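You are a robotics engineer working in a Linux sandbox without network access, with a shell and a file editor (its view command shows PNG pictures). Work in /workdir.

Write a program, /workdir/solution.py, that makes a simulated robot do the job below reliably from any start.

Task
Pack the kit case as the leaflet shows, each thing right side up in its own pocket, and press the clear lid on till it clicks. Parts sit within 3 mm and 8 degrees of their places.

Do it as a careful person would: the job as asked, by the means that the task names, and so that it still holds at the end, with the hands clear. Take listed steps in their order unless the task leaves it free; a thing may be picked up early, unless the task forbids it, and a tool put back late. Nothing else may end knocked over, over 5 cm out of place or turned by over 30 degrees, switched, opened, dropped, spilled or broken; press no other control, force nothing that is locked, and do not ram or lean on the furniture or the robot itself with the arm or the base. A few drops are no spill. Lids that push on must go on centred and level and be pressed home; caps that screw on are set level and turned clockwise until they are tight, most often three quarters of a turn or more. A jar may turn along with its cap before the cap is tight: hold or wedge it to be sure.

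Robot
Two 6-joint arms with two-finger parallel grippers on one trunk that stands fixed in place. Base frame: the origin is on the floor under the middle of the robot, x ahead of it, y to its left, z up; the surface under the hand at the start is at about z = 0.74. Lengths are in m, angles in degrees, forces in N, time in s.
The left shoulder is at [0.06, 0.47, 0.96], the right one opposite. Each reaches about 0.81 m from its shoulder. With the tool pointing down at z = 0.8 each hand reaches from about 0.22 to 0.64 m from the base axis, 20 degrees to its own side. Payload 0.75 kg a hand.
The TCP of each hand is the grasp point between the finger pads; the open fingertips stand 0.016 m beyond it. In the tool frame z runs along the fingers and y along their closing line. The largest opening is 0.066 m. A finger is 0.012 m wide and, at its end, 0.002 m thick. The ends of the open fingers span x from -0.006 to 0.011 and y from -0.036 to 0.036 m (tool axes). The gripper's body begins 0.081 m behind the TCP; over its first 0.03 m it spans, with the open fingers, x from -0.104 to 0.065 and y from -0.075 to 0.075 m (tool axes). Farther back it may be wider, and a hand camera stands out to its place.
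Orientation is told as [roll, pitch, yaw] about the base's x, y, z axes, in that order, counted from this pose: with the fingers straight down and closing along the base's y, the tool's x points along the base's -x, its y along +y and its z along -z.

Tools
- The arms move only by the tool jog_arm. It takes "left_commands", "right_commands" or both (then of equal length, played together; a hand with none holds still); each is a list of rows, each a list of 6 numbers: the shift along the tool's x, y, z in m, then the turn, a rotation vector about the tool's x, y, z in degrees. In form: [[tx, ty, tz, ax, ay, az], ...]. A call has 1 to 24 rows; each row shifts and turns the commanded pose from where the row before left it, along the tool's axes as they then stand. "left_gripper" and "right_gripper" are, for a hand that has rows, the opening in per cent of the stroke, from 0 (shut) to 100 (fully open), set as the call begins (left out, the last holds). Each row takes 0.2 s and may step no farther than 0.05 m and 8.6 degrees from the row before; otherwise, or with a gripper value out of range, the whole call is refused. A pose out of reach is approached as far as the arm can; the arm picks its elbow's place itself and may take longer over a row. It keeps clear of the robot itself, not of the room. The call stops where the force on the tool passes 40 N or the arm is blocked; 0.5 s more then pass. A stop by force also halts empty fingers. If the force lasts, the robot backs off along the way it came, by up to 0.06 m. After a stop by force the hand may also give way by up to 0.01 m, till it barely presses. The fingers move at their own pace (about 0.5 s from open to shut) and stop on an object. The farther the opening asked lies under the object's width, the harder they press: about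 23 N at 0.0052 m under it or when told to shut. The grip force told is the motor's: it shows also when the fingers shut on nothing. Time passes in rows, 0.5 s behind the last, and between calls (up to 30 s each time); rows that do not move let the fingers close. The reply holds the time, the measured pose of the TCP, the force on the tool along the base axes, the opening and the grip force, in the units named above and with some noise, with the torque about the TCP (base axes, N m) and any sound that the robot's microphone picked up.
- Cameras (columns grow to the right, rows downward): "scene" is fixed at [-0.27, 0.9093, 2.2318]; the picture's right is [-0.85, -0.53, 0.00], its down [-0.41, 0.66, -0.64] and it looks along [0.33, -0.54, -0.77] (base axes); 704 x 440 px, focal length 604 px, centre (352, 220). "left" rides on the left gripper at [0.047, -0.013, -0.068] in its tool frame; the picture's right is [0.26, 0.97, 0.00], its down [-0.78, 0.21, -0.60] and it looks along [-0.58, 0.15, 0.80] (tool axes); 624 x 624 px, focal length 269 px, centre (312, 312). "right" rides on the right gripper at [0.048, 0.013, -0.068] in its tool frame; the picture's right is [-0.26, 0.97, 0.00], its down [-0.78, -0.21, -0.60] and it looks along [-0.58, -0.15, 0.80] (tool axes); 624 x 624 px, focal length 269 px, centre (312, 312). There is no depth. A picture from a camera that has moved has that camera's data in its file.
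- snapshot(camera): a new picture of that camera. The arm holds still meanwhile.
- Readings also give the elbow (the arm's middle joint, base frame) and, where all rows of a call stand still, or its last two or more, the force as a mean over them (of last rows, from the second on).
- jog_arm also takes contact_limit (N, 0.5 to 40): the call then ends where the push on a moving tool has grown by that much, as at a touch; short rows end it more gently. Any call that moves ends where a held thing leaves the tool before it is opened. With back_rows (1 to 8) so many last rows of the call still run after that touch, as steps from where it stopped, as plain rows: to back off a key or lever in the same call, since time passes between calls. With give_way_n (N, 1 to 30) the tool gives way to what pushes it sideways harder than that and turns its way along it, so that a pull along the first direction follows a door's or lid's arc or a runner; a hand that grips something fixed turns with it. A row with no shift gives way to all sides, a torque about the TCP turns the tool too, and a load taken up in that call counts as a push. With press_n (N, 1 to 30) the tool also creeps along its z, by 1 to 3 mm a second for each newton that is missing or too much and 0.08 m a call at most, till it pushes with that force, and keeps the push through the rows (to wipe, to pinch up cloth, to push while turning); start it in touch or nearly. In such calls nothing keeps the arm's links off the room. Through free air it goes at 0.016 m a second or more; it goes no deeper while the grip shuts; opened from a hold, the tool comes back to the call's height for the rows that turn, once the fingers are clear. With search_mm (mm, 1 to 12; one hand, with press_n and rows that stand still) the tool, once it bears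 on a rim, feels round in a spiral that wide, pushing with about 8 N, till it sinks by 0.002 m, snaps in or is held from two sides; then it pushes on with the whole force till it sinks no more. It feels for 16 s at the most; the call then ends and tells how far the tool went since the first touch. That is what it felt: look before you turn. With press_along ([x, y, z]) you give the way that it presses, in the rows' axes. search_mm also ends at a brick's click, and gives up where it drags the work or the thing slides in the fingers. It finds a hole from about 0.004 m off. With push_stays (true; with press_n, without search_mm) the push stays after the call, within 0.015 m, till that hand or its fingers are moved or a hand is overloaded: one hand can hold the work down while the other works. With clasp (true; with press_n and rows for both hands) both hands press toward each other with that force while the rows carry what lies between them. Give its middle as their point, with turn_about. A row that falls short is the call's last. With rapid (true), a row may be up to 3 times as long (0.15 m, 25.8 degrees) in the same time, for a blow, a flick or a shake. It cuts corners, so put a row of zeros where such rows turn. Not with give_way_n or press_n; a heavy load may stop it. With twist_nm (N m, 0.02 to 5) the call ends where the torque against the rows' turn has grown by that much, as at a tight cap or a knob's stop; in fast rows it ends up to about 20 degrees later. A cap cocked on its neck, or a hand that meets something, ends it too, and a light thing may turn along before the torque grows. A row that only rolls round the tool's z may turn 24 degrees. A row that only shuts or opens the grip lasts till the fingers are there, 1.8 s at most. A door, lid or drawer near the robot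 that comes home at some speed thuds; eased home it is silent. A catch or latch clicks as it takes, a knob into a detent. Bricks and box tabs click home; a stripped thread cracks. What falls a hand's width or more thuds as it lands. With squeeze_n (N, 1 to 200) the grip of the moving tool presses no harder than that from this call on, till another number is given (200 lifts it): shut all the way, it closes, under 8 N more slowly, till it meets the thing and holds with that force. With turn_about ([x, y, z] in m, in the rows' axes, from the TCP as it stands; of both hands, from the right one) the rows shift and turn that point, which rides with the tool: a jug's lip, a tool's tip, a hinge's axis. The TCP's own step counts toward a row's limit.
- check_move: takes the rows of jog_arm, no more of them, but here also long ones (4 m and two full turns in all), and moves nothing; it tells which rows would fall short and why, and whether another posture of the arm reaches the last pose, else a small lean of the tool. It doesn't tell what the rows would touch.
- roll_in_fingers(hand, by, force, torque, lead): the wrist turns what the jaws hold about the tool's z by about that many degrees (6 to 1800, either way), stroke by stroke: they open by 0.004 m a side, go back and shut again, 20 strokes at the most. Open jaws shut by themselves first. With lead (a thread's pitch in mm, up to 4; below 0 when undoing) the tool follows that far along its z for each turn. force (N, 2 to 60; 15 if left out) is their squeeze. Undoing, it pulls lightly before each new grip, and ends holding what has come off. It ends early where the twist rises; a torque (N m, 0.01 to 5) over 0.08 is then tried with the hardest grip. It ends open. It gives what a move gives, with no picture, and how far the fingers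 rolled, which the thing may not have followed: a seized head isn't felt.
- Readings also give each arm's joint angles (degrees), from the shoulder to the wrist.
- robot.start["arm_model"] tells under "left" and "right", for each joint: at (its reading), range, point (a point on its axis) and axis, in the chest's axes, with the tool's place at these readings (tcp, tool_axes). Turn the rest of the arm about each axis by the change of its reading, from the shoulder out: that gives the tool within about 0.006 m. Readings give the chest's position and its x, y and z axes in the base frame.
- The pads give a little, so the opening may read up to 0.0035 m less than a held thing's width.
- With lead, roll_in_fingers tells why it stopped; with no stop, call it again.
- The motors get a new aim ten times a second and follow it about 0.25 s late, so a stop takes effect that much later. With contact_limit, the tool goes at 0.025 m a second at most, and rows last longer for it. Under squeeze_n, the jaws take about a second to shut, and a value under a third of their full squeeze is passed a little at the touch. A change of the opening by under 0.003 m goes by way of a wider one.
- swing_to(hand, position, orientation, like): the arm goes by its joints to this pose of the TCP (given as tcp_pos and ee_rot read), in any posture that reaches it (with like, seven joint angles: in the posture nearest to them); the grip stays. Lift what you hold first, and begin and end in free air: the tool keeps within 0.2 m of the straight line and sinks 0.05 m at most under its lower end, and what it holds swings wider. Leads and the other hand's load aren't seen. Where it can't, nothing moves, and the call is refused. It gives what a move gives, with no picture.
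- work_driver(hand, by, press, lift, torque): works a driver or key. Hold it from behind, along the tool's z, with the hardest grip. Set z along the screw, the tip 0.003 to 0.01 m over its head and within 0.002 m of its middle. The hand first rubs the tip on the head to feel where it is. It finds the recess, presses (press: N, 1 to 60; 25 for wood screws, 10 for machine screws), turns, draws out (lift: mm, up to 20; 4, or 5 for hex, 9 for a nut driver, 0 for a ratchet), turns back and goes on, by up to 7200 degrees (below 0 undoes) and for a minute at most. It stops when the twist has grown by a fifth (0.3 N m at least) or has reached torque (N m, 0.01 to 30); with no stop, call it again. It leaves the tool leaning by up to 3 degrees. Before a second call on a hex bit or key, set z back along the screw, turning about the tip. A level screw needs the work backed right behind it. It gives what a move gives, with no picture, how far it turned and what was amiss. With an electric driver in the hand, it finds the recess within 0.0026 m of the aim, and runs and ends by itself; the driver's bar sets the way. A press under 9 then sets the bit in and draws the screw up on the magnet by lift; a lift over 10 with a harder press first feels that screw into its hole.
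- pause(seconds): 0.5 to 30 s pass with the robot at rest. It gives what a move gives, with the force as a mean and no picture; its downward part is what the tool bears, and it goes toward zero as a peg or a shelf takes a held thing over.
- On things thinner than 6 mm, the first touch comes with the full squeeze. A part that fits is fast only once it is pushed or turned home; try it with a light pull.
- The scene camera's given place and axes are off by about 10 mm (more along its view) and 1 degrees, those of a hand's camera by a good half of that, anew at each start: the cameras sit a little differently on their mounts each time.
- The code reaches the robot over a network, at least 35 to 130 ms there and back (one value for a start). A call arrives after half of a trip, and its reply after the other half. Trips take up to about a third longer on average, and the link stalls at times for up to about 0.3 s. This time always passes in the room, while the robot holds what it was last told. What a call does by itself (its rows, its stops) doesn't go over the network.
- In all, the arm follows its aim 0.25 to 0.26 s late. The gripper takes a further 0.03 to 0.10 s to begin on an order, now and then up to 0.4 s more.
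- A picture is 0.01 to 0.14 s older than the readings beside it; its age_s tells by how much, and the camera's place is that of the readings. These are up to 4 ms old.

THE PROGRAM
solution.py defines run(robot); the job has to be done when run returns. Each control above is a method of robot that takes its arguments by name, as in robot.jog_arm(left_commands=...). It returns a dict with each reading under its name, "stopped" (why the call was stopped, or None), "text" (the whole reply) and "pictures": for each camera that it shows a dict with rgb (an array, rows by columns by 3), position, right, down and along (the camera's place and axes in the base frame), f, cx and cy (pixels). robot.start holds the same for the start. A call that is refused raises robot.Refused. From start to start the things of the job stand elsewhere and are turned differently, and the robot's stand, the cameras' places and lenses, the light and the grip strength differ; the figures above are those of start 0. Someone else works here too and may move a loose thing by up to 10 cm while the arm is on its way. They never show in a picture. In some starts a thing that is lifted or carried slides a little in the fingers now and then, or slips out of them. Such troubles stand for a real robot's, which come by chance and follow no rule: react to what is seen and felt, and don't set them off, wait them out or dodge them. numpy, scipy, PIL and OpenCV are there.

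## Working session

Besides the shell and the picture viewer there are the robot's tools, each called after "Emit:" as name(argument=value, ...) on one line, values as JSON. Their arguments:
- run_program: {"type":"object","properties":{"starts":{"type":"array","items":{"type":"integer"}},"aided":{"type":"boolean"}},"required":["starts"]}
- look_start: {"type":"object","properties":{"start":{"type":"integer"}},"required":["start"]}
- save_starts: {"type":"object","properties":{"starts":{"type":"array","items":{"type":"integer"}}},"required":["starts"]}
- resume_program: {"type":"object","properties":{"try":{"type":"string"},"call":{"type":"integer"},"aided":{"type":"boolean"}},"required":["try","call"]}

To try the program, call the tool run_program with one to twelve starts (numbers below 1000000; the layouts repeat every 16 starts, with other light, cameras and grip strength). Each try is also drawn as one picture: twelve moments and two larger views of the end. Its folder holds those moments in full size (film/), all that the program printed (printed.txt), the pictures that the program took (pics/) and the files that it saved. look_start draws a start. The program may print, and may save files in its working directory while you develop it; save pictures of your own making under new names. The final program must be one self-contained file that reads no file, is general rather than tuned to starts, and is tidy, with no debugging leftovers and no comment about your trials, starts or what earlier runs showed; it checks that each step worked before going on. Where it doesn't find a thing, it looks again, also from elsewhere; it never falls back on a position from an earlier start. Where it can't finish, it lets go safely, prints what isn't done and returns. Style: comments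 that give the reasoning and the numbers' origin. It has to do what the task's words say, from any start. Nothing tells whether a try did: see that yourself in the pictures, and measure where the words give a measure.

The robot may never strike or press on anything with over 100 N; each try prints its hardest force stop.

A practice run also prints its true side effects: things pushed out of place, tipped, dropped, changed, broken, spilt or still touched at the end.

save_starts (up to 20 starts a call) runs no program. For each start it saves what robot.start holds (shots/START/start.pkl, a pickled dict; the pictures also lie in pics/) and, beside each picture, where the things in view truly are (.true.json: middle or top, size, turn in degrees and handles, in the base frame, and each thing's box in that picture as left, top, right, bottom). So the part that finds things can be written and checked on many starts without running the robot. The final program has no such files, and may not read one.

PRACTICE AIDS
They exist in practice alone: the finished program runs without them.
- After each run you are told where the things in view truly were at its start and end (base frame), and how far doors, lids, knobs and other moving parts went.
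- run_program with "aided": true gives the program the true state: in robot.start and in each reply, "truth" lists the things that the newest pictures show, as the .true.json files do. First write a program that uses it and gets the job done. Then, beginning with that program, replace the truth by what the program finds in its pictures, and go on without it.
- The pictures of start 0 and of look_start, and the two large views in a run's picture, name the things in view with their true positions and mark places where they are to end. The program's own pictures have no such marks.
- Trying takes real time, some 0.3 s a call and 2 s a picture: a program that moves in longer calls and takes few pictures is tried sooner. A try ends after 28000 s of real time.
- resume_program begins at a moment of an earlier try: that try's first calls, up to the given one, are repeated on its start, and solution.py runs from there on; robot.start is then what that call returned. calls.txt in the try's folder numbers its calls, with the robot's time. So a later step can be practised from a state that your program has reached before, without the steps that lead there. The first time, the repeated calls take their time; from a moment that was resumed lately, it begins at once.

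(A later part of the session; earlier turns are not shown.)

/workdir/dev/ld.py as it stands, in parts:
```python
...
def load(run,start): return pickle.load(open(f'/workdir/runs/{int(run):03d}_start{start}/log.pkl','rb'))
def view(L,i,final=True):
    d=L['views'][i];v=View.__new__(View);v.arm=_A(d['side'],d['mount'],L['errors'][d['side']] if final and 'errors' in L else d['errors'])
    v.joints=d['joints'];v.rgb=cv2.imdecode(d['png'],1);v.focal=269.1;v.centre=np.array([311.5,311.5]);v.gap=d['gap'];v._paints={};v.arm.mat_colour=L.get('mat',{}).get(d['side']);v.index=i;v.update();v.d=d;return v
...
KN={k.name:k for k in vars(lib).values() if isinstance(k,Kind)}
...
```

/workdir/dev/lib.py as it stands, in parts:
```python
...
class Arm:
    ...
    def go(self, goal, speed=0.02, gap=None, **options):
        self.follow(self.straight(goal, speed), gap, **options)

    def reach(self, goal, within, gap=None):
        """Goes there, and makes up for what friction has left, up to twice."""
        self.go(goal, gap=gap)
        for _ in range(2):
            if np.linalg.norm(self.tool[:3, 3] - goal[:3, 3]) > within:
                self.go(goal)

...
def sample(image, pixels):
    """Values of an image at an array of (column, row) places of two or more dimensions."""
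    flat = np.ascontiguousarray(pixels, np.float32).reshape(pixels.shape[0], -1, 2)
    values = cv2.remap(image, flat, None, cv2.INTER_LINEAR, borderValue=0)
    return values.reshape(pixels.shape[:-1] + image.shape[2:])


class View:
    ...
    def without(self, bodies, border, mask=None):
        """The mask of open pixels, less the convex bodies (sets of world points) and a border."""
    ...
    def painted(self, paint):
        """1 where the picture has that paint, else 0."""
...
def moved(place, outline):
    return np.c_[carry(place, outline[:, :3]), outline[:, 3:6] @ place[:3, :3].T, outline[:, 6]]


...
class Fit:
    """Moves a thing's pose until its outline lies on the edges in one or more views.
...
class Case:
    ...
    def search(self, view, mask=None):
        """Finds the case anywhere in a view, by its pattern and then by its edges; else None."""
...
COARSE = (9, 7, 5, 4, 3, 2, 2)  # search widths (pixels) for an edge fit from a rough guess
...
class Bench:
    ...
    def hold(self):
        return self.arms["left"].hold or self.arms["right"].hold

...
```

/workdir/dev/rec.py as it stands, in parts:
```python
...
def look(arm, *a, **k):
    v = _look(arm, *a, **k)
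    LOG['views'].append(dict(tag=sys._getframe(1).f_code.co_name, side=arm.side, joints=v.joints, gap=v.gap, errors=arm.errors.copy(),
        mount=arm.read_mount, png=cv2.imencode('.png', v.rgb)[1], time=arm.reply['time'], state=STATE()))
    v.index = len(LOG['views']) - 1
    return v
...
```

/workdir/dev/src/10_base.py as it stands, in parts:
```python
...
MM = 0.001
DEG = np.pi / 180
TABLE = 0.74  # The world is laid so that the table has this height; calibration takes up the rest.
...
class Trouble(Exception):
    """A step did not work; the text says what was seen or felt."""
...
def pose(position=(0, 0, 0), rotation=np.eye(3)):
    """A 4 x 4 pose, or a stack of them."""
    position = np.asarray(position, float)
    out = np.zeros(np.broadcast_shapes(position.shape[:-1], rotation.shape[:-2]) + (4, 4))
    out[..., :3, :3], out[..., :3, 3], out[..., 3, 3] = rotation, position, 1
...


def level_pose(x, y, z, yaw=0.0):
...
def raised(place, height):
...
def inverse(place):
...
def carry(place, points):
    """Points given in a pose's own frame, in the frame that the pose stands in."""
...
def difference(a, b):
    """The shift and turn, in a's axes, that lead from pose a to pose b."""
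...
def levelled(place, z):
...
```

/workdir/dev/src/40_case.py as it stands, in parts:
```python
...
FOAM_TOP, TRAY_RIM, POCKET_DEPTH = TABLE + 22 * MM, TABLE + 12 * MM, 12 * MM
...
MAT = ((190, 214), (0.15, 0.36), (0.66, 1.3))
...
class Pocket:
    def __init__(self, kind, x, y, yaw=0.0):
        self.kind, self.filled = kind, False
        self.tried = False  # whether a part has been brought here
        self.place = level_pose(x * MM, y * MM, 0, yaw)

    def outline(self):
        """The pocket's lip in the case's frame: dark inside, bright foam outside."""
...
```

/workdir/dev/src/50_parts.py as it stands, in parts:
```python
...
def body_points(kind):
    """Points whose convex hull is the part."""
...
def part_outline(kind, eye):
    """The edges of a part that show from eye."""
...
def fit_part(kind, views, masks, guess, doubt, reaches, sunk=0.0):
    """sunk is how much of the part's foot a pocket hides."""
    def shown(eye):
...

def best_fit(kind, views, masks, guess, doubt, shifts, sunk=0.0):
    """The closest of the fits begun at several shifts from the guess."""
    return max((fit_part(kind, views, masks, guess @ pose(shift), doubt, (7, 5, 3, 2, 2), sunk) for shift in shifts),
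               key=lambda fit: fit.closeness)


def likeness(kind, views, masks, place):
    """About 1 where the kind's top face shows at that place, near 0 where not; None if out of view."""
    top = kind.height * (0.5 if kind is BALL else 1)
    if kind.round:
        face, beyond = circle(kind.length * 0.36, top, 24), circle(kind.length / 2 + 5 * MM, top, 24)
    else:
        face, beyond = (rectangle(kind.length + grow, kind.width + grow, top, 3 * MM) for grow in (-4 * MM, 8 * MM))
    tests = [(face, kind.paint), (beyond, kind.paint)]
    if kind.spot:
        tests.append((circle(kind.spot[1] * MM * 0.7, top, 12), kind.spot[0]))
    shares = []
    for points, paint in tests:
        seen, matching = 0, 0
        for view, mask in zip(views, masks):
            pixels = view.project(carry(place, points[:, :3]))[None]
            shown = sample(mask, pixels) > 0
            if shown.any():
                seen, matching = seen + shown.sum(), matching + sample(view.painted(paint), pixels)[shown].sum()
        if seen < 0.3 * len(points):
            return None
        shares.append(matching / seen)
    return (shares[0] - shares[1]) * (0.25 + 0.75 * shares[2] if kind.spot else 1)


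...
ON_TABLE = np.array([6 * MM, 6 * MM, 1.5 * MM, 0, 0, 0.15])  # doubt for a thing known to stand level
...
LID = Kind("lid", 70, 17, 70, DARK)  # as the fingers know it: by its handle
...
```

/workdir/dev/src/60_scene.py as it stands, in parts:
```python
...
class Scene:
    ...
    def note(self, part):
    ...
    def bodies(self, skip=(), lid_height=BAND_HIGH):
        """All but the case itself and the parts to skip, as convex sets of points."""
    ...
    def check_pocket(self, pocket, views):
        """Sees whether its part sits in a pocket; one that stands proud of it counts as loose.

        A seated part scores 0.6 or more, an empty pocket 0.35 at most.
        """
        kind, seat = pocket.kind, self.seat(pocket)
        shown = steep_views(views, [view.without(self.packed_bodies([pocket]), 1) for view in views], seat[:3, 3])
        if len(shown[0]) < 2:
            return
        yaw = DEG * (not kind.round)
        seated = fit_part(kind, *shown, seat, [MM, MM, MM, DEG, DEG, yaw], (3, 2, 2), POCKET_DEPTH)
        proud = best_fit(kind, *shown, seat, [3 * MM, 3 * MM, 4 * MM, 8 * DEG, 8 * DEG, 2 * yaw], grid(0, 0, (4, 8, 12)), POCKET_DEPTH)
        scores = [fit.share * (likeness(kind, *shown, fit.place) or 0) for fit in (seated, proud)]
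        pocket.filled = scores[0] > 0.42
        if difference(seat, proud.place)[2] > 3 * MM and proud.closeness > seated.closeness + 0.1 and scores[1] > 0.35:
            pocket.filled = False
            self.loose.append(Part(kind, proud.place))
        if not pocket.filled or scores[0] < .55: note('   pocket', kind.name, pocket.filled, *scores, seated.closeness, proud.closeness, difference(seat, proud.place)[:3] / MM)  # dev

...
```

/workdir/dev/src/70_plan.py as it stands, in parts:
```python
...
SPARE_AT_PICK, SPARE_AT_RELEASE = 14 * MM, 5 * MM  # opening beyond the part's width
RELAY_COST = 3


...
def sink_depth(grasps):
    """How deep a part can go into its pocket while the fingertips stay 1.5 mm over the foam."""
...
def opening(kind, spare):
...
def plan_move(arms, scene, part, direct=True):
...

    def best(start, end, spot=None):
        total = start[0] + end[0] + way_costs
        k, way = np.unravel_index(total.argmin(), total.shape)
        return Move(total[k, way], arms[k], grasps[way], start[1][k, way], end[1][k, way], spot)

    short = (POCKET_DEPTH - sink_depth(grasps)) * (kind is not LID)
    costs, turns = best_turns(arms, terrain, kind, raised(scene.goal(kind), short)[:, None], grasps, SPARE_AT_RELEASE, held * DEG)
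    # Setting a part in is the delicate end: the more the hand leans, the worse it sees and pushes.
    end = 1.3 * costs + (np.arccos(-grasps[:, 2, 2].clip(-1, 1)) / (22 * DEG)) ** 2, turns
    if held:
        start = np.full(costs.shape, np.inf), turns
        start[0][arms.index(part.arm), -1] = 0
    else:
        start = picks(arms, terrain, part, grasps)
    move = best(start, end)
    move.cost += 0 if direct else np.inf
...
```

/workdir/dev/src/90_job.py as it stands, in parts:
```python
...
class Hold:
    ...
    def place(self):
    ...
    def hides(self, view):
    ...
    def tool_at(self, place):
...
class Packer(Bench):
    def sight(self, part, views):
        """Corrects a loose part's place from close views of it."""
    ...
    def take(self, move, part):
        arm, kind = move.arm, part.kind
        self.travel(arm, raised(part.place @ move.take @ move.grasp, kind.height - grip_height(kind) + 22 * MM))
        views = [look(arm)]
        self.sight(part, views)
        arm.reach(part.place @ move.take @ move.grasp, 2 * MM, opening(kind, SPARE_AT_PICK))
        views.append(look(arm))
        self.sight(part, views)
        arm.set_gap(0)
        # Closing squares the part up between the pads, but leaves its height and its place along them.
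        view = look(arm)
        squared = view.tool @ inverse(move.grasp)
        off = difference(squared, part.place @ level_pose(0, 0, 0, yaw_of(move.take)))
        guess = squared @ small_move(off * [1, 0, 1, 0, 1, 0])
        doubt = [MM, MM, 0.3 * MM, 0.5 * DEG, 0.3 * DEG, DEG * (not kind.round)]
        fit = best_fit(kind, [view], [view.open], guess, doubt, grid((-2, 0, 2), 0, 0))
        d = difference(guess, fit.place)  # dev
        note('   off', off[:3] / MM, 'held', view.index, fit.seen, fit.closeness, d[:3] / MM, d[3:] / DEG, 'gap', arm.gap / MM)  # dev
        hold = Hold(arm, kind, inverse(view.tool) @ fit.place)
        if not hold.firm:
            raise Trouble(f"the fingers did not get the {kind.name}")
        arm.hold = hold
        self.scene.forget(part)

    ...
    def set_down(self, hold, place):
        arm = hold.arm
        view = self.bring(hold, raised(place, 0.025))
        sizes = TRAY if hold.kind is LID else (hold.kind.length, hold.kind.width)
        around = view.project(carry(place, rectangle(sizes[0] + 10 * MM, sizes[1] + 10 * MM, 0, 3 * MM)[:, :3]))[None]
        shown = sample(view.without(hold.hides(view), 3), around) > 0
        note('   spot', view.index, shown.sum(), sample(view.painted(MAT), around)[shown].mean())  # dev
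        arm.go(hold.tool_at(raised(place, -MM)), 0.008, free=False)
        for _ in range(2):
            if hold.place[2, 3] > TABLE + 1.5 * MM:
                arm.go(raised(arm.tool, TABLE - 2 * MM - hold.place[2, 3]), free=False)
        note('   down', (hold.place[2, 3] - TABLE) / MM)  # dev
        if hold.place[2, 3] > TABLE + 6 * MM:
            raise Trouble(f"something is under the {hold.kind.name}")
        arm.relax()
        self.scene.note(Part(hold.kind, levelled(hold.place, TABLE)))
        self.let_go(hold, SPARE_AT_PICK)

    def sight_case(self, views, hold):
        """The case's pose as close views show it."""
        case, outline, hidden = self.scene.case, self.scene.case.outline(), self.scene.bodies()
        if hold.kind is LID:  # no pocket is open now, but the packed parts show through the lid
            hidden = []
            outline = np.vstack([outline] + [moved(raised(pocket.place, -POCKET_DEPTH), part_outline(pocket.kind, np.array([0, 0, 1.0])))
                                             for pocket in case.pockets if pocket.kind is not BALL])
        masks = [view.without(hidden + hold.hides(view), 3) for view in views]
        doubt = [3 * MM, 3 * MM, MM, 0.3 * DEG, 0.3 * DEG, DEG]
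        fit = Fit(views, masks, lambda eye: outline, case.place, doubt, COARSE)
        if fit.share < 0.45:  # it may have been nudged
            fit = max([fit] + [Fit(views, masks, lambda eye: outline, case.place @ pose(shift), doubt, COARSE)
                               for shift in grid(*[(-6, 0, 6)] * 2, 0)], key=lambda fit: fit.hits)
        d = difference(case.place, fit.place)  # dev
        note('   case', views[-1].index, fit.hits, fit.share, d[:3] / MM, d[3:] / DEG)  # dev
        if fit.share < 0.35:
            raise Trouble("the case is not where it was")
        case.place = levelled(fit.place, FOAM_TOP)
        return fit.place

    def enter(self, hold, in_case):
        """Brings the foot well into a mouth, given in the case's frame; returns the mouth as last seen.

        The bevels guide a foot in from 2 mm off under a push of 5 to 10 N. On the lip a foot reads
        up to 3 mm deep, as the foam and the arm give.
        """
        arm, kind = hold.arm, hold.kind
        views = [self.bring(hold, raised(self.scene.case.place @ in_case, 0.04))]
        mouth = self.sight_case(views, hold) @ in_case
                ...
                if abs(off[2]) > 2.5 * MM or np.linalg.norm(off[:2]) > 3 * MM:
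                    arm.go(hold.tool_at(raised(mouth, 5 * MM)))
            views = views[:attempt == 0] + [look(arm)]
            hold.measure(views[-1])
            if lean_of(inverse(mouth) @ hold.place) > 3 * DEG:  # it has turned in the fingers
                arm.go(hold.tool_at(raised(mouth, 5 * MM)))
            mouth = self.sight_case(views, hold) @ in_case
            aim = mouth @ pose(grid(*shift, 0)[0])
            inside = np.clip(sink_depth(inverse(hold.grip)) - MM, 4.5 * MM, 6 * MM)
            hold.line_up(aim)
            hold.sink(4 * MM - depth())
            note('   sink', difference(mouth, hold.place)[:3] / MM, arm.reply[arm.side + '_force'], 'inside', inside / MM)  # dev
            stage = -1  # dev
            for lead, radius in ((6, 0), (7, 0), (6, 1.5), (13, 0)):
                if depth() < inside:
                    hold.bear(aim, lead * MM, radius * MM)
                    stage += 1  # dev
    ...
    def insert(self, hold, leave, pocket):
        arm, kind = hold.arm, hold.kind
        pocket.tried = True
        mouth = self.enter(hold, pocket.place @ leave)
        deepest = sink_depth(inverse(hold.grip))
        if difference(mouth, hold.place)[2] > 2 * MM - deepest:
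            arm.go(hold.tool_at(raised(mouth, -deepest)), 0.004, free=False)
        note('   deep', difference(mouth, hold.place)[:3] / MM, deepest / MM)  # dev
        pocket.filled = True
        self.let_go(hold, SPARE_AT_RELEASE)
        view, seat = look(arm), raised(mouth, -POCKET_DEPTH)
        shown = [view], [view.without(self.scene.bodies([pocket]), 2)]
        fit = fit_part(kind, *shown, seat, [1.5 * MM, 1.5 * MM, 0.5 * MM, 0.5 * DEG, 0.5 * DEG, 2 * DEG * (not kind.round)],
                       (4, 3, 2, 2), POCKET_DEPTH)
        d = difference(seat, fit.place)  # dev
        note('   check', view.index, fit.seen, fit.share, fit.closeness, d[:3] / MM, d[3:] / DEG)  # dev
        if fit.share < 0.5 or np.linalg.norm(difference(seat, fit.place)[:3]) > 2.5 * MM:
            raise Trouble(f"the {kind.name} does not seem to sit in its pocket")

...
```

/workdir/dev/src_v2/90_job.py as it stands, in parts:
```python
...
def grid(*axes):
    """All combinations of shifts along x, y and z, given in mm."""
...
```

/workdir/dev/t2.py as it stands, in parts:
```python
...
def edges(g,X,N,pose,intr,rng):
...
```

```bash
cd /workdir; cat > dev/sum.py <<'EOF'
import sys,glob,re
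for f in sorted(glob.glob(f'/workdir/runs/{int(sys.argv[1]):03d}_start*/notes.txt')):
    T=open(f).read().split('\n');s=re.findall(r'start(\d+)',f)[0]
    att=' '.join('%s%s'%tuple(l.split()[-3:-1]) for l in T if 'ATTEMPT' in l).replace('0-1','.')
    chk=[float(l.split()[3]) for l in T if l.startswith('   check')]
    print(s,'L%d'%(int(s)%16),'DONE' if any(l.startswith('DONE') for l in T) else 'FAILED','att',att,'| chk %.2f'%min(chk+[9]),'slid',sum('SLID' in l for l in T),'relay',sum('relay' in l for l in T),'press',[l.split()[1] for l in T if l.startswith('   press')])
    for i,l in enumerate(T):
        if re.search('TROUBLE|STOP|ANCHOR|Error|pocket |stock \[\(',l): print('     ',i+1,l.strip()[:170])
EOF
python dev/sum.py 21; sed -n 1,60p runs/021_start53/notes.txt | cut -c1-150
```

```text
48 L0 DONE att 00 00 00 01 00 00 00 01 00 00 01 00 00 01 00 01 00 | chk 0.81 slid 6 relay 1 press ['8', '13']
      105 TROUBLE the blue switch box does not go in
      107 pocket blue switch box False 0.00 0.00 0.09 0.75 [0.8 2.4 -11.1]
53 L5 DONE att 00 00 01 00 01 00 00 00 01 00 00 01 01 01 00 00 00 | chk 0.79 slid 2 relay 4 press ['8', '13', '18']
62 L14 DONE att 00 00 00 00 00 00 01 00 01 00 00 01 00 00 00 00 00 | chk 0.64 slid 2 relay 3 press ['8', '13']
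      33 TROUBLE the red switch box does not seem to sit in its pocket
calibration 8 1.23 1.52
calibration 16 1.48 1.64
calibration 24 2.86 1.52
   stock []
found 17 True True
red switch box right tilt 5 cost 1.00  [322.8 -307.4] t 124.70
   sight 37 105 0.96 1.00 [0.1 -0.4 -1.2] -0.49
   sight 38 204 0.97 1.00 [-0.1 -0.1 0.3] 0.02
   off [-2.0 0.2 -0.6] held 39 69 0.93 [0.4 0.0 0.5] [-0.4 -0.3 -0.1] gap 19.10
   move 0.49 False J [22.5 55.7 54.5 -3.7 63.0 24.9]
   hand 40 69 0.73 [-0.2 0.1 0.0 0.0] | 0.80 [-0.6 0.5 0.8 1.3] gap 19.10
   case 40 151 0.83 [0.1 0.1 0.1] [-0.2 -0.1 0.0]
   hand 41 70 0.84 [-0.2 -0.0 -0.0 0.2] | 0.81 [-0.9 0.1 0.4 0.5] gap 19.10
   case 41 222 0.82 [-0.0 0.1 0.1] [-0.2 -0.2 0.0]
   line [-1.2 -2.5 0.0] 6.00
   line [0.4 1.0 0.1] 8.27
   line [-0.3 0.2 0.1] 8.34
   sink [-1.5 -0.5 -2.6] [12.7, 5.6, -0.2] inside 6.00
   bear 0 [-1.1 -0.4 -6.9] [-5.9, -2.4, 4.3]
   hand 42 39 0.76 [-0.1 -0.0 -0.0 -0.0] | 0.81 [-0.8 0.2 0.6 0.3] gap 19.10
   ATTEMPT red switch box 0 0 6.60
   deep [-0.2 0.6 -7.1] 8.86
   check 43 54 0.98 0.96 [-0.6 0.6 0.4] [0.1 -0.5 -0.3]
brown switch box right tilt 0 cost 0.56  [396.1 -583.0] t 159.80
   sight 44 84 0.77 1.00 [-4.7 0.4 -5.1] -0.04
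   sight 45 181 0.83 1.00 [3.8 -0.7 3.7] -0.06
   off [-4.4 0.9 3.7] held 46 69 0.85 [-0.1 0.2 0.6] [0.2 0.0 0.0] gap 19.10
   move 0.18 False J [25.6 44.3 78.3 -2.2 55.7 27.5]
   hand 47 69 0.84 [-0.1 0.1 0.1 0.1] | 0.86 [-0.3 1.1 2.7 0.6] gap 19.10
   case 47 208 0.95 [0.2 0.1 0.0] [0.0 -0.0 -0.2]
   hand 48 69 0.91 [-0.2 0.2 0.2 0.2] | 0.91 [-0.2 0.2 0.2 0.2] gap 19.10
   case 48 267 0.86 [-0.0 -0.0 -0.2] [-0.1 -0.0 0.0]
   line [-0.5 -3.5 0.1] 6.93
   line [-0.1 -0.2 0.1] 7.39
   sink [1.1 1.3 -0.2] [-11.8, -5.6, 0.4] inside 4.50
   bear 0 [-1.1 0.0 -5.4] [-13.9, -7.7, 6.6]
   hand 49 39 0.82 [0.1 0.1 0.2 -0.1] | 0.87 [-0.4 0.2 0.7 0.2] gap 19.10
   ATTEMPT brown switch box 0 0 5.15
   deep [-0.8 0.0 -5.2] 4.58
   check 50 52 0.98 0.96 [-0.9 -0.2 0.2] [-0.0 -0.1 -0.0]
blue switch box right tilt -5 cost 0.99  [451.7 -379.3] t 183.00
   sight 51 87 0.84 1.00 [1.0 -0.3 -1.8] -0.24
   sight 52 163 0.81 1.00 [-0.3 -0.1 0.6] 0.03
   off [-0.6 -0.8 1.0] held 53 62 0.84 [-0.4 -0.4 0.5] [-1.1 -0.4 0.2] gap 19.10
   move 0.20 False J [29.0 34.3 97.8 2.5 50.3 28.4]
   hand 54 63 0.66 [-0.1 0.1 0.1 0.1] | 0.81 [-2.1 0.8 2.5 2.4] gap 19.10
   case 54 187 0.82 [-0.3 -0.6 -0.4] [-0.0 0.0 -0.1]
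   hand 55 63 0.83 [-0.1 0.2 0.3 0.3] | 0.92 [-0.8 0.3 0.8 0.1] gap 19.10
   case 55 277 0.79 [0.3 0.4 0.2] [0.1 -0.1 -0.0]
   line [0.3 -0.9 -0.3] 4.30
   line [-0.4 -0.2 0.1] 4.19
   sink [-0.8 -0.5 -1.5] [-6.8, -3.9, -0.6] inside 5.88
   bear 0 [0.2 -0.0 -5.6] [-5.2, -4.8, 5.9]
   bear 1 [-0.4 -0.9 -8.3] [-8.2, -4.6, 10.5]
   hand 56 35 0.86 [-0.1 -0.0 -0.1 0.5] | 0.92 [-1.4 0.5 1.6 2.8] gap 19.10
   ATTEMPT blue switch box 0 1 8.47
   deep [-0.4 -1.0 -8.5] 7.27
   check 57 49 1.00 0.97 [-1.3 -0.5 -0.8] [0.0 0.3 -0.4]
cable tin left tilt 0 cost 3.87 relay [333.2 158.8] t 205.90
   sight 58 69 0.88 0.96 [-0.1 0.1 0.4] -0.00/workdir/dev/sum.py:8: SyntaxWarning: invalid escape sequence '\['
  if re.search('TROUBLE|STOP|ANCHOR|Error|pocket |stock \[\(',l): print('     ',i+1,l.strip()[:170])
```

View /workdir/runs/021_start53/film.png

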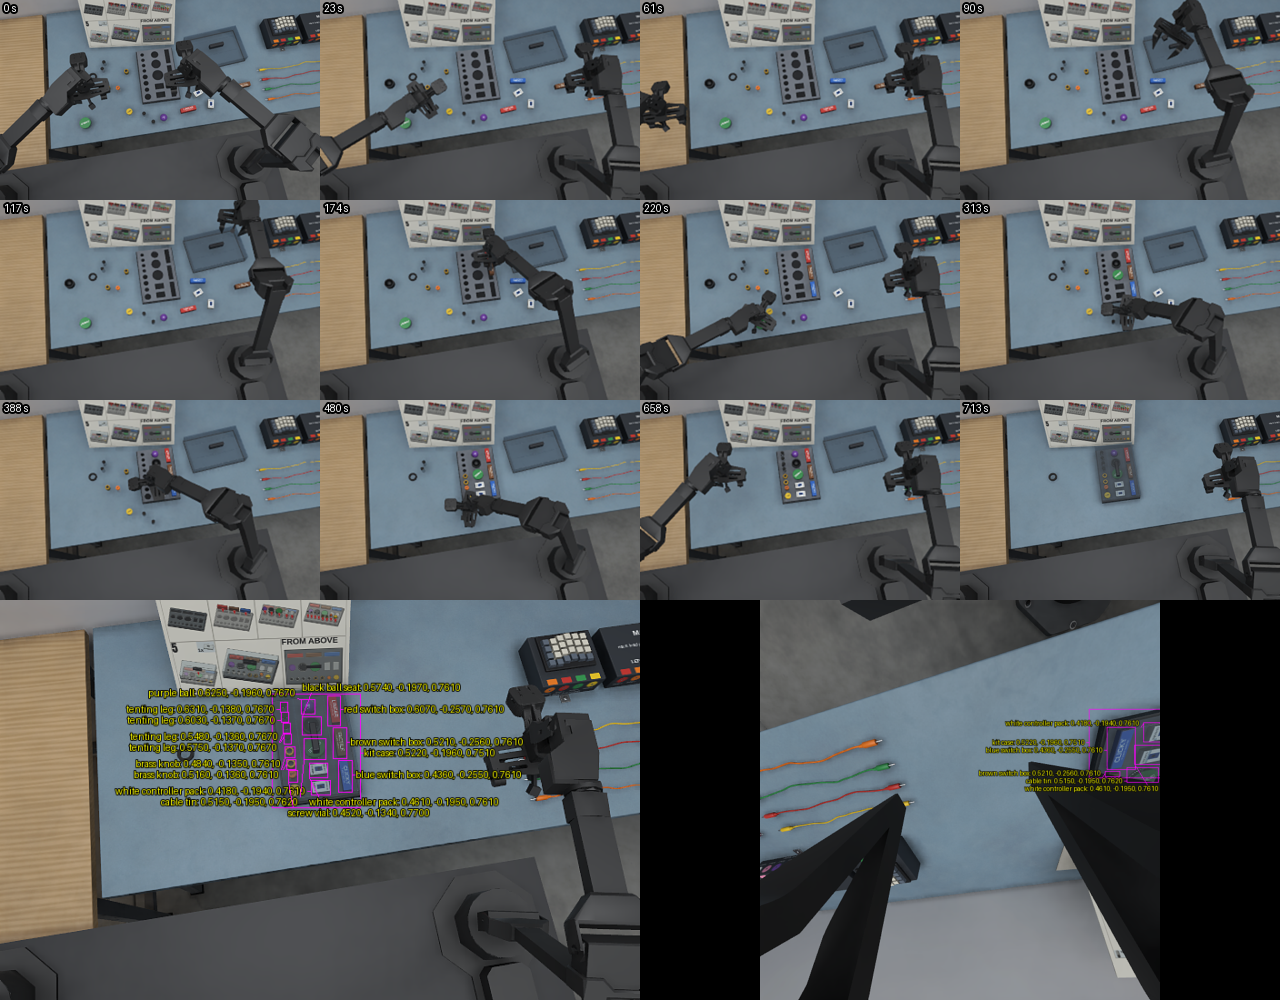

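```bash
cd /workdir; sed -i "s/re.search('TROUBLE/re.search(r'TROUBLE/" dev/sum.py; sed -n 38,112p runs/021_start48/notes.txt | cut -c1-130 | grep -v " line "; sed -n 6,34p runs/021_start62/notes.txt | cut -c1-130 | grep -v " line "
```

```text
   deep [-1.1 0.5 -8.4] 7.61
   check 49 52 0.92 0.89 [-1.1 0.2 -0.3] [-0.0 0.2 0.2]
blue switch box right tilt -10 cost 1.31  [262.5 -431.8] t 194.30
   sight 50 85 0.82 0.48 [-0.1 0.9 -5.3] 0.03
   sight 51 160 0.77 0.48 [0.1 -0.1 1.1] -0.18
   off [0.3 1.3 1.5] held 52 60 0.70 [0.0 -1.2 -0.1] [-0.7 0.0 -0.4] gap 18.70
   move 0.70 False J [40.6 53.8 59.7 -9.9 74.7 -47.4]
   hand 53 60 0.69 [-0.0 0.0 0.5 0.5] | 0.89 [0.2 1.6 5.7 0.7] gap 18.70
   SLID
   case 53 157 0.80 [0.1 0.1 0.6] [0.2 0.0 -0.1]
   hand 54 60 0.92 [0.1 -0.0 -0.0 -0.2] | 0.84 [-0.3 0.4 0.7 1.1] gap 18.70
   case 54 238 0.77 [0.2 0.2 0.9] [0.4 -0.4 0.1]
   sink [0.8 -1.3 1.5] [-5.3, -4.8, -1.0] inside 4.50
   bear 0 [-1.1 0.8 -1.2] [-19.0, -16.6, 4.0]
   bear 1 [-1.1 1.3 -3.2] [-13.8, -10.8, 8.4]
   bear 2 [-0.9 1.0 -3.3] [-10.4, -8.2, 9.0]
   bear 3 [-1.0 0.8 -3.3] [-0.2, 1.1, 16.8]
   hand 55 60 0.89 [0.0 0.0 0.0 -0.1] | 0.89 [0.1 0.1 -0.0 -0.2] gap 18.70
   case 55 61 0.55 [0.1 0.1 1.2] [0.2 -0.2 -0.0]
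   sink [0.5 -1.1 2.8] [-14.4, -13.5, -0.5] inside 4.50
   bear 0 [-1.0 1.9 -0.8] [-4.8, -3.6, 3.0]
   bear 1 [-0.8 1.4 -2.8] [8.2, 6.2, 9.5]
   bear 2 [-0.8 1.2 -2.9] [-4.5, -3.0, 10.2]
   bear 3 [-0.8 1.1 -2.9] [-2.9, -1.7, 16.9]
   hand 56 60 0.89 [0.0 0.0 0.0 -0.0] | 0.89 [0.1 0.0 0.0 -0.1] gap 18.70
   case 56 87 0.72 [-0.0 -0.2 0.6] [-0.2 -0.1 -0.0]
   sink [2.5 -0.5 1.0] [5.1, 5.0, 0.0] inside 4.50
   bear 0 [2.4 -0.2 0.7] [-6.4, -5.4, 6.2]
   bear 1 [2.3 0.2 0.0] [-15.4, -14.5, 6.3]
   bear 2 [2.3 0.0 -0.2] [-10.0, -8.9, 9.2]
   bear 3 [1.9 0.0 -1.6] [-14.6, -12.7, 11.5]
   hand 57 59 0.62 [0.5 -0.1 0.6 -0.5] | 0.96 [0.8 0.0 -0.2 -3.4] gap 18.70
   SLID
   case 57 92 0.77 [-0.3 0.1 0.6] [-0.2 -0.4 -0.0]
   sink [-2.7 0.1 -0.3] [-1.4, -1.9, 2.0] inside 4.50
   bear 0 [-2.1 -0.6 -0.5] [-13.0, -11.1, 10.5]
   bear 1 [-2.2 -0.5 -0.5] [-17.7, -14.1, 10.3]
   bear 2 [-2.3 -0.5 -1.4] [7.4, 7.9, 10.8]
   bear 3 [-2.5 -0.2 -2.2] [-5.5, -3.5, 13.5]
   hand 58 59 0.89 [-0.0 0.0 -0.3 0.6] | 0.95 [-0.3 0.1 0.1 1.6] gap 18.70
   case 58 67 0.60 [0.3 -0.0 0.7] [0.2 -0.3 0.1]
   sink [-0.9 1.8 -0.5] [1.4, 2.2, -1.4] inside 4.50
   bear 0 [-0.9 1.6 -1.9] [-2.0, -2.2, 4.9]
   bear 1 [-0.9 1.6 -2.8] [0.3, 0.3, 9.5]
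   bear 2 [-0.8 1.4 -2.9] [5.9, 6.7, 10.9]
   bear 3 [-0.8 1.3 -2.9] [-6.3, -5.3, 14.6]
   hand 59 59 0.77 [-0.1 -0.0 -0.2 0.8] | 0.94 [-0.7 0.4 1.0 3.1] gap 18.70
   case 59 60 0.54 [-0.0 -0.0 1.0] [0.2 -0.2 -0.1]
   sink [1.1 -2.2 -0.4] [-9.6, -8.8, -1.6] inside 4.50
   bear 0 [0.2 -1.7 -0.2] [-1.9, -2.1, 6.6]
   bear 1 [0.2 -1.7 -0.3] [-4.8, -4.0, 8.9]
   bear 2 [-0.4 -1.5 -0.2] [-6.2, -4.9, 8.2]
   bear 3 [-0.8 -1.6 -1.3] [-6.4, -3.5, 13.0]
TROUBLE the blue switch box does not go in
find_case 1837 0.91
   pocket blue switch box False 0.00 0.00 0.09 0.75 [0.8 2.4 -11.1]
   stock []
   move 4.12 [270.0 -90.0] J [58.3 41.5 88.7 4.2 61.7 25.4]
   hand 74 60 0.62 [-0.1 0.1 -0.2 -0.0] | 0.96 [-0.2 -0.0 -2.0 -0.4] gap 18.70
   SLID
   spot 74 16 1.00
red switch box right tilt 0 cost 7.52 relay [405.3 -247.9] t 134.20
   sight 36 109 1.00 1.00 [0.7 -0.4 -0.4] 0.12
   sight 37 207 0.99 1.00 [-0.1 0.1 0.2] -0.03
   off [1.3 -1.0 0.8] held 38 67 0.93 [0.2 -0.1 0.2] [-0.6 -0.2 -0.0] gap 18.90
   move 6.07 [300.0 30.0] J [65.6 56.5 55.3 -2.2 67.2 -28.2]
   hand 39 67 0.33 [0.0 0.1 -0.0 0.1] | 0.96 [0.0 0.1 -3.7 0.1] gap 18.90
   SLID
   spot 39 29 0.48
   down 1.03
red switch box left tilt 20 cost 2.57  [303.5 34.5] t 167.90
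   sight 40 99 0.95 1.00 [-0.2 0.2 0.2] -0.20
   sight 41 183 0.91 1.00 [-0.2 0.1 -0.0] 0.04
   off [0.0 -1.9 -1.9] held 42 72 0.91 [0.1 0.3 0.7] [0.3 -0.3 -0.3] gap 18.90
   move 1.92 False J [-36.5 61.5 45.2 -15.5 63.3 58.4]
   hand 43 72 0.90 [0.0 -0.0 -0.0 -0.1] | 0.90 [0.0 -0.0 -0.0 -0.1] gap 18.90
   case 43 125 0.97 [-0.3 -0.4 0.4] [0.1 0.0 -0.0]
   hand 44 72 0.90 [0.0 -0.0 0.0 -0.1] | 0.90 [0.0 -0.0 0.0 -0.1] gap 18.90
   case 44 208 0.83 [0.0 -0.0 0.4] [0.1 0.1 -0.1]
   sink [-1.0 -1.2 -3.1] [-1.7, 2.4, 0.0] inside 6.00
   bear 0 [-1.1 -1.0 -9.4] [-22.2, 16.2, 3.6]
   hand 45 56 0.90 [0.1 0.0 0.1 -0.1] | 0.92 [0.2 -0.0 0.0 0.0] gap 18.90
   ATTEMPT red switch box 0 0 9.40
   deep [-1.0 -1.0 -9.4] 8.94
   check 46 93 0.86 0.79 [3.0 -1.6 -0.7] [-0.0 -0.2 -0.0]
TROUBLE the red switch box does not seem to sit in its pocket
find_case 2288 0.91
```

```bash
cd /workdir; grep -B1 SLID runs/021_*/notes.txt | grep hand | cut -c1-150; grep -h -A14 "^lid" runs/021_*/notes.txt | grep -v line | cut -c1-130; grep -h "press\|spot\|down" runs/021_*/notes.txt | cut -c1-100; ls -la --time-style=full-iso runs/021_start48 | head -12
```

```text
runs/021_start48/notes.txt-   hand 53 60 0.69 [-0.0 0.0 0.5 0.5] | 0.89 [0.2 1.6 5.7 0.7] gap 18.70
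runs/021_start48/notes.txt-   hand 57 59 0.62 [0.5 -0.1 0.6 -0.5] | 0.96 [0.8 0.0 -0.2 -3.4] gap 18.70
runs/021_start48/notes.txt-   hand 74 60 0.62 [-0.1 0.1 -0.2 -0.0] | 0.96 [-0.2 -0.0 -2.0 -0.4] gap 18.70
runs/021_start48/notes.txt-   hand 114 67 0.31 [-0.4 0.5 -0.2 -0.4] | 0.77 [-0.2 0.5 -2.3 -1.2] gap 24.20
runs/021_start48/notes.txt-   hand 120 56 0.66 [-0.6 -0.2 -0.5 -0.2] | 0.87 [-0.0 -0.0 -2.0 0.3] gap 26.40
runs/021_start48/notes.txt-   hand 124 54 0.57 [-0.2 0.1 0.3 0.1] | 0.86 [-1.0 0.6 1.1 1.1] gap 26.40
runs/021_start53/notes.txt-   hand 84 29 0.39 [-0.1 -0.2 0.0 -0.0] | 0.76 [-0.8 0.0 1.4 -0.4] gap 32.40
runs/021_start53/notes.txt-   hand 182 154 0.11 [-0.1 0.1 0.0 0.0] | 0.84 [-0.6 -0.2 -6.3 0.5] gap 15.80
runs/021_start62/notes.txt-   hand 39 67 0.33 [0.0 0.1 -0.0 0.1] | 0.96 [0.0 0.1 -3.7 0.1] gap 18.90
runs/021_start62/notes.txt-   hand 99 77 0.48 [0.0 0.2 0.0 -0.0] | 0.80 [-0.1 0.0 -1.6 -0.5] gap 24.40
lid right tilt 0 cost 0.42  [511.5 -418.2] t 756.50
   sight 191 225 0.91 1.00 [-0.1 0.1 0.8] -0.05
   sight 192 405 0.93 1.00 [0.1 -0.1 -0.1] 0.01
   off [-0.6 0.8 0.5] held 193 146 0.84 [-0.1 0.6 -0.1] [-0.0 -0.0 0.1] gap 15.60
   move 0.35 False J [48.8 47.3 62.5 -2.4 71.5 -40.7]
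   hand 194 146 0.89 [0.1 0.0 0.0 -0.1] | 0.89 [0.1 0.0 0.0 -0.1] gap 15.60
   case 194 320 0.57 [0.5 0.5 0.5] [-0.0 0.5 0.3]
   hand 195 146 0.89 [0.2 0.1 0.0 -0.1] | 0.89 [0.3 0.1 0.0 -0.1] gap 15.60
   case 195 554 0.53 [-0.0 -0.0 0.7] [0.3 0.6 0.1]
   sink [-1.1 1.0 -4.0] [-7.7, -8.6, -5.7] inside 6.00
   bear 0 [-0.9 1.2 -7.5] [-8.4, -9.9, 3.2]
   hand 196 54 0.84 [0.1 0.0 -0.1 0.2] | 0.85 [0.1 -0.0 -0.1 0.3] gap 15.60
   ATTEMPT lid 0 0 7.59
--
lid right tilt 0 cost 0.84  [598.9 -493.4] t 670.30
   sight 179 189 0.75 1.00 [0.7 -0.5 -0.7] 0.20
   sight 180 351 0.77 1.00 [-0.6 0.0 -0.2] -0.03
   off [1.7 1.1 -0.7] held 181 153 0.77 [0.2 0.5 0.1] [0.1 0.1 -0.1] gap 15.80
   move 0.25 False J [31.7 43.9 68.7 -2.2 65.5 33.7]
   hand 182 154 0.11 [-0.1 0.1 0.0 0.0] | 0.84 [-0.6 -0.2 -6.3 0.5] gap 15.80
   SLID
   case 182 261 0.43 [-0.9 0.1 -0.6] [0.4 -0.1 0.5]
   hand 183 162 0.85 [0.1 -0.0 -0.0 -0.1] | 0.85 [0.1 -0.0 -0.0 -0.1] gap 15.80
   case 183 491 0.44 [0.2 -0.4 -2.0] [-0.8 -1.4 0.2]
   sink [-0.9 -0.4 -0.9] [-6.8, -4.6, -3.1] inside 6.00
   bear 0 [-1.2 -0.7 -6.3] [-0.5, -0.4, 3.1]
   hand 184 56 0.88 [0.0 0.0 0.0 0.1] | 0.88 [-0.1 0.1 0.1 0.2] gap 15.80
--
lid right tilt 10 cost 1.94  [545.9 -355.1] t 747.30
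   sight 188 243 0.99 0.91 [-0.1 -0.2 -0.2] -0.01
   sight 189 372 0.84 0.92 [-0.1 -0.2 0.1] -0.01
   off [0.8 0.1 -0.2] held 190 156 0.84 [0.3 0.2 -0.2] [-0.1 -0.1 0.2] gap 15.60
   move 1.23 False J [47.1 58.0 41.7 4.2 71.5 -46.2]
   hand 191 154 0.85 [-0.1 -0.1 0.0 -0.0] | 0.85 [-0.1 -0.1 0.0 -0.0] gap 15.60
   case 191 280 0.45 [1.0 -0.1 1.4] [0.4 0.1 -0.3]
   hand 192 155 0.86 [-0.1 -0.1 0.0 0.0] | 0.86 [-0.1 -0.1 0.0 0.0] gap 15.60
   case 192 513 0.45 [-0.0 -0.0 1.4] [0.2 0.2 0.0]
   sink [0.1 1.1 -2.7] [8.1, 9.7, -1.6] inside 6.00
   bear 0 [-0.9 1.5 -10.4] [-11.0, -11.9, 1.4]
   hand 193 50 0.79 [0.2 -0.1 -0.0 -0.3] | 0.87 [1.4 -0.2 -0.5 -1.2] gap 15.60
   spot 74 16 1.00
   down 0.98
   spot 120 30 0.90
   down 1.08
   press 8 [3.0 -2.2 -9.1 0.3 -0.2 -0.2] [-5.6, -3.8, 11.4] 
   press 13 [2.8 -2.1 -10.4 0.3 -0.3 -0.1] [-7.1, -6.3, 14.6] snap
   spot 61 39 0.95
   down 1.18
   spot 72 35 0.94
   down 0.15
   spot 146 27 0.85
   down 0.69
   spot 157 32 1.00
   down 0.16
   press 8 [0.9 0.7 -6.9 -1.2 -0.7 -0.6] [-6.1, -4.7, 10.2] 
   press 13 [3.4 2.1 -7.6 -0.8 -1.2 -0.7] [-11.1, -6.6, 15.4] 
   press 18 [4.1 2.1 -8.8 -0.8 -1.3 -0.7] [-6.0, -4.4, 20.8] snap
   spot 39 29 0.48
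   down 1.03
   spot 113 24 1.00
   down 0.55
   spot 166 32 1.00
   down 0.36
   press 8 [2.4 -1.0 -10.3 0.1 -0.3 0.1] [-11.1, -11.2, 8.5] 
   press 13 [3.1 -1.5 -10.8 0.1 -0.5 0.1] [1.2, 2.4, 16.8] snap
total 110588
drwxr-xr-x  4 agent agent      4096 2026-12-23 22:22:41.599124226 +0000 .
drwxr-xr-x 48 agent agent      4096 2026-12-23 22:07:30.443090924 +0000 ..
-rw-r--r--  1 agent agent     11668 1970-01-01 00:00:00.000000000 +0000 calls.txt
drwxr-xr-x  2 agent agent      4096 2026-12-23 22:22:41.539124223 +0000 film
-rw-r--r--  1 agent agent   1480571 1970-01-01 00:00:00.000000000 +0000 film.png
-rw-r--r--  1 agent agent 111587309 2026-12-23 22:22:12.391123158 +0000 log.pkl
-rw-r--r--  1 agent agent     19371 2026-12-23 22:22:12.339814528 +0000 notes.txt
drwxr-xr-x  2 agent agent     20480 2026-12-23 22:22:09.473255279 +0000 pics
-rw-r--r--  1 agent agent         0 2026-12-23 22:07:28.951235632 +0000 printed.txt
-rw-r--r--  1 agent agent     94719 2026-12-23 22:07:28.650199620 +0000 solution.py
```

```bash
cd /workdir; df -h /workdir | tail -1; python - <<'EOF'
def sub(f,a,b):
    s=open(f).read();assert s.count(a)==1,(f,a,s.count(a));open(f,'w').write(s.replace(a,b))
def cut(f,a,b,new):
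    s=open(f).read();i=s.index(a);j=s.index(b,i) if b else len(s);open(f,'w').write(s[:i]+new+s[j:])
f='dev/src/50_parts.py'
cut(f,'def best_fit','def likeness','''def best_fit(kind, views, masks, guess, doubt, shifts, sunk=0.0):
    """Of the fits begun at several shifts from the guess, the closest that does not stray far beyond the doubt."""
    def merit(fit):
        return fit.closeness - 0.02 * ((difference(guess, fit.place) / np.maximum(doubt, MM)) ** 2).sum()

    return max((fit_part(kind, views, masks, guess @ pose(shift), doubt, (7, 5, 3, 2, 2), sunk) for shift in shifts), key=merit)


''')
f='dev/src/40_case.py'
sub(f,'''        self.place = level_pose(x * MM, y * MM, 0, yaw)
''','''        self.place = level_pose(x * MM, y * MM, 0, yaw)
        self.content = raised(self.place, -POCKET_DEPTH)  # where its part sits within the play
''')
f='dev/src/60_scene.py'
sub(f,'''        pocket.filled = scores[0] > 0.42
''','''        pocket.filled, pocket.content = scores[0] > 0.42, inverse(self.case.place) @ seated.place
''')
f='dev/src/70_plan.py'
sub(f,'''    # Setting a part in is''','''    costs[:, short > POCKET_DEPTH - LEAST_DEPTH] = np.inf
    # Setting a part in is''')
sub(f,'RELAY_COST = 3\n','LEAST_DEPTH = 4.5 * MM           # a foot that reads so deep is in its pocket, not on the lip\nRELAY_COST = 3\n')
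f='dev/src/90_job.py'
cut(f,'    def sight_case','    def enter','''    def sight_case(self, views, hold=None):
        """The case's pose as close views show it."""
        case, through_lid = self.scene.case, bool(hold) and hold.kind is LID
        own = case.outline()

        def outline(eye):
            """Under the lid no pocket is open, but the packed parts show through it."""
            parts = [(pocket.content, part_outline(pocket.kind, carry(inverse(pocket.content), [eye])[0]))
                     for pocket in case.pockets if through_lid]
            return np.vstack([own] + [moved(place, edges[edges[:, 2] > POCKET_DEPTH]) for place, edges in parts])

        hidden = [] if through_lid else self.scene.bodies()
        masks = [view.without(hidden + (hold.hides(view) if hold else []), 3) for view in views]
        doubt = [3 * MM, 3 * MM, MM, 0.3 * DEG, 0.3 * DEG, DEG]
        fit = Fit(views, masks, outline, case.place, doubt, COARSE)
        if fit.share < 0.45:  # it may have been nudged
            fit = max([fit] + [Fit(views, masks, outline, case.place @ pose(shift), doubt, COARSE)
                               for shift in grid(*[(-6, 0, 6)] * 2, 0)], key=lambda fit: fit.hits)
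        d = difference(case.place, fit.place)  # dev
        note('   case', views[-1].index, fit.hits, fit.share, d[:3] / MM, d[3:] / DEG)  # dev
        if fit.share < 0.33:
            raise Trouble("the case is not where it was")
        case.place = levelled(fit.place, FOAM_TOP)
        return fit.place

''')
sub(f,'np.clip(sink_depth(inverse(hold.grip)) - MM, 4.5 * MM, 6 * MM)','np.clip(sink_depth(inverse(hold.grip)) - MM, LEAST_DEPTH, 6 * MM)')
sub(f,'''        view, seat = look(arm), raised(mouth, -POCKET_DEPTH)
''','''        view = look(arm)
        seat = self.sight_case([view]) @ raised(pocket.place, -POCKET_DEPTH)
''')
sub(f,'''        arm.reach(part.place @ move.take @ move.grasp, 2 * MM, opening(kind, SPARE_AT_PICK))
        views.append(look(arm))
        self.sight(part, views)
''','''        for _ in range(2):
            arm.reach(part.place @ move.take @ move.grasp, 2 * MM, opening(kind, SPARE_AT_PICK))
            views.append(look(arm))
            self.sight(part, views)
            off = (arm.tool - part.place @ move.take @ move.grasp)[:3, 3]
            if abs(off[2]) < 1.5 * MM and np.linalg.norm(off) < 3 * MM:
                break
''')
sub(f,'''        arm.go(hold.tool_at(raised(place, -MM)), 0.008, free=False)
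''','''        if shown.sum() > 10 and sample(view.painted(MAT), around)[shown].mean() < 0.25:
            raise Trouble(f"the spot for the {hold.kind.name} is not free")
        arm.go(hold.tool_at(raised(place, -MM)), 0.008, free=False)
''')
EOF
sh dev/mk.sh dev/rec.py dev/e8.py; cat > dev/t35.py <<'EOF'
from ld import *
# first close sight, replayed
for run,s in ((21,48),(21,53),(21,62)):
    L=load(run,s);out=''
    for i,d in enumerate(L['views']):
        if d['tag']=='take' and L['views'][i-1]['tag']!='take':
            v=view(L,i);k,P=KN[d['state']['part'][0]],d['state']['part'][1]
            M=[v.without([carry(Q,body_points(KN[n])) for n,Q in d['state']['loose'] if np.abs(Q-P).max()>1e-6],2)]
            f=best_fit(k,[v],M,P,ON_TABLE*[1,1,1,0,0,not k.round],grid(*[(-4,0,4)]*2,0))
            out+=' %s%.1f/%.2f'%(k.name[:2],(f.place[2,3]-TABLE)/MM,f.share)
    print(s,out)
EOF
cd dev; python t35.py
```

```text
/dev/vda        252G  5.7G   76G   8% /
48  re0.4/0.98 br0.5/0.99 bl0.5/0.79 bl0.7/0.99 ca1.0/0.74 ba0.9/0.97 ba-2.0/1.00 co0.2/0.92 co-0.0/0.77 lu1.5/0.92 lu1.6/0.82 sc0.8/0.93 kn1.2/0.97 kn1.1/0.99 te1.2/0.84 te0.7/0.75 te1.2/0.93 te0.9/0.85 li0.8/0.91
53  re-1.2/0.96 br-1.8/0.73 bl-1.8/0.84 ca0.4/0.88 ca0.0/0.75 ba0.6/0.95 ba-0.1/0.90 ba-1.7/0.88 co-0.6/0.93 co-0.4/0.88 lu0.8/0.95 sc0.4/0.80 kn0.1/0.94 kn0.4/0.97 te-0.7/0.64 te-0.9/0.65 te0.9/0.70 te-0.7/0.64 te0.5/0.82 te-0.8/0.59 li-0.7/0.75
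62  re-0.4/1.00 re0.2/0.95 br-0.2/1.00 bl-0.5/0.87 ca1.1/0.85 ba0.8/0.94 ba-0.2/0.96 co-1.1/0.87 co-0.5/0.82 lu0.8/0.83 lu0.9/0.93 sc0.5/0.88 kn1.3/0.87 kn0.7/0.86 te1.4/0.74 te1.4/0.76 te1.7/0.78 te0.2/0.85 te1.2/0.75 li-0.2/0.99
```

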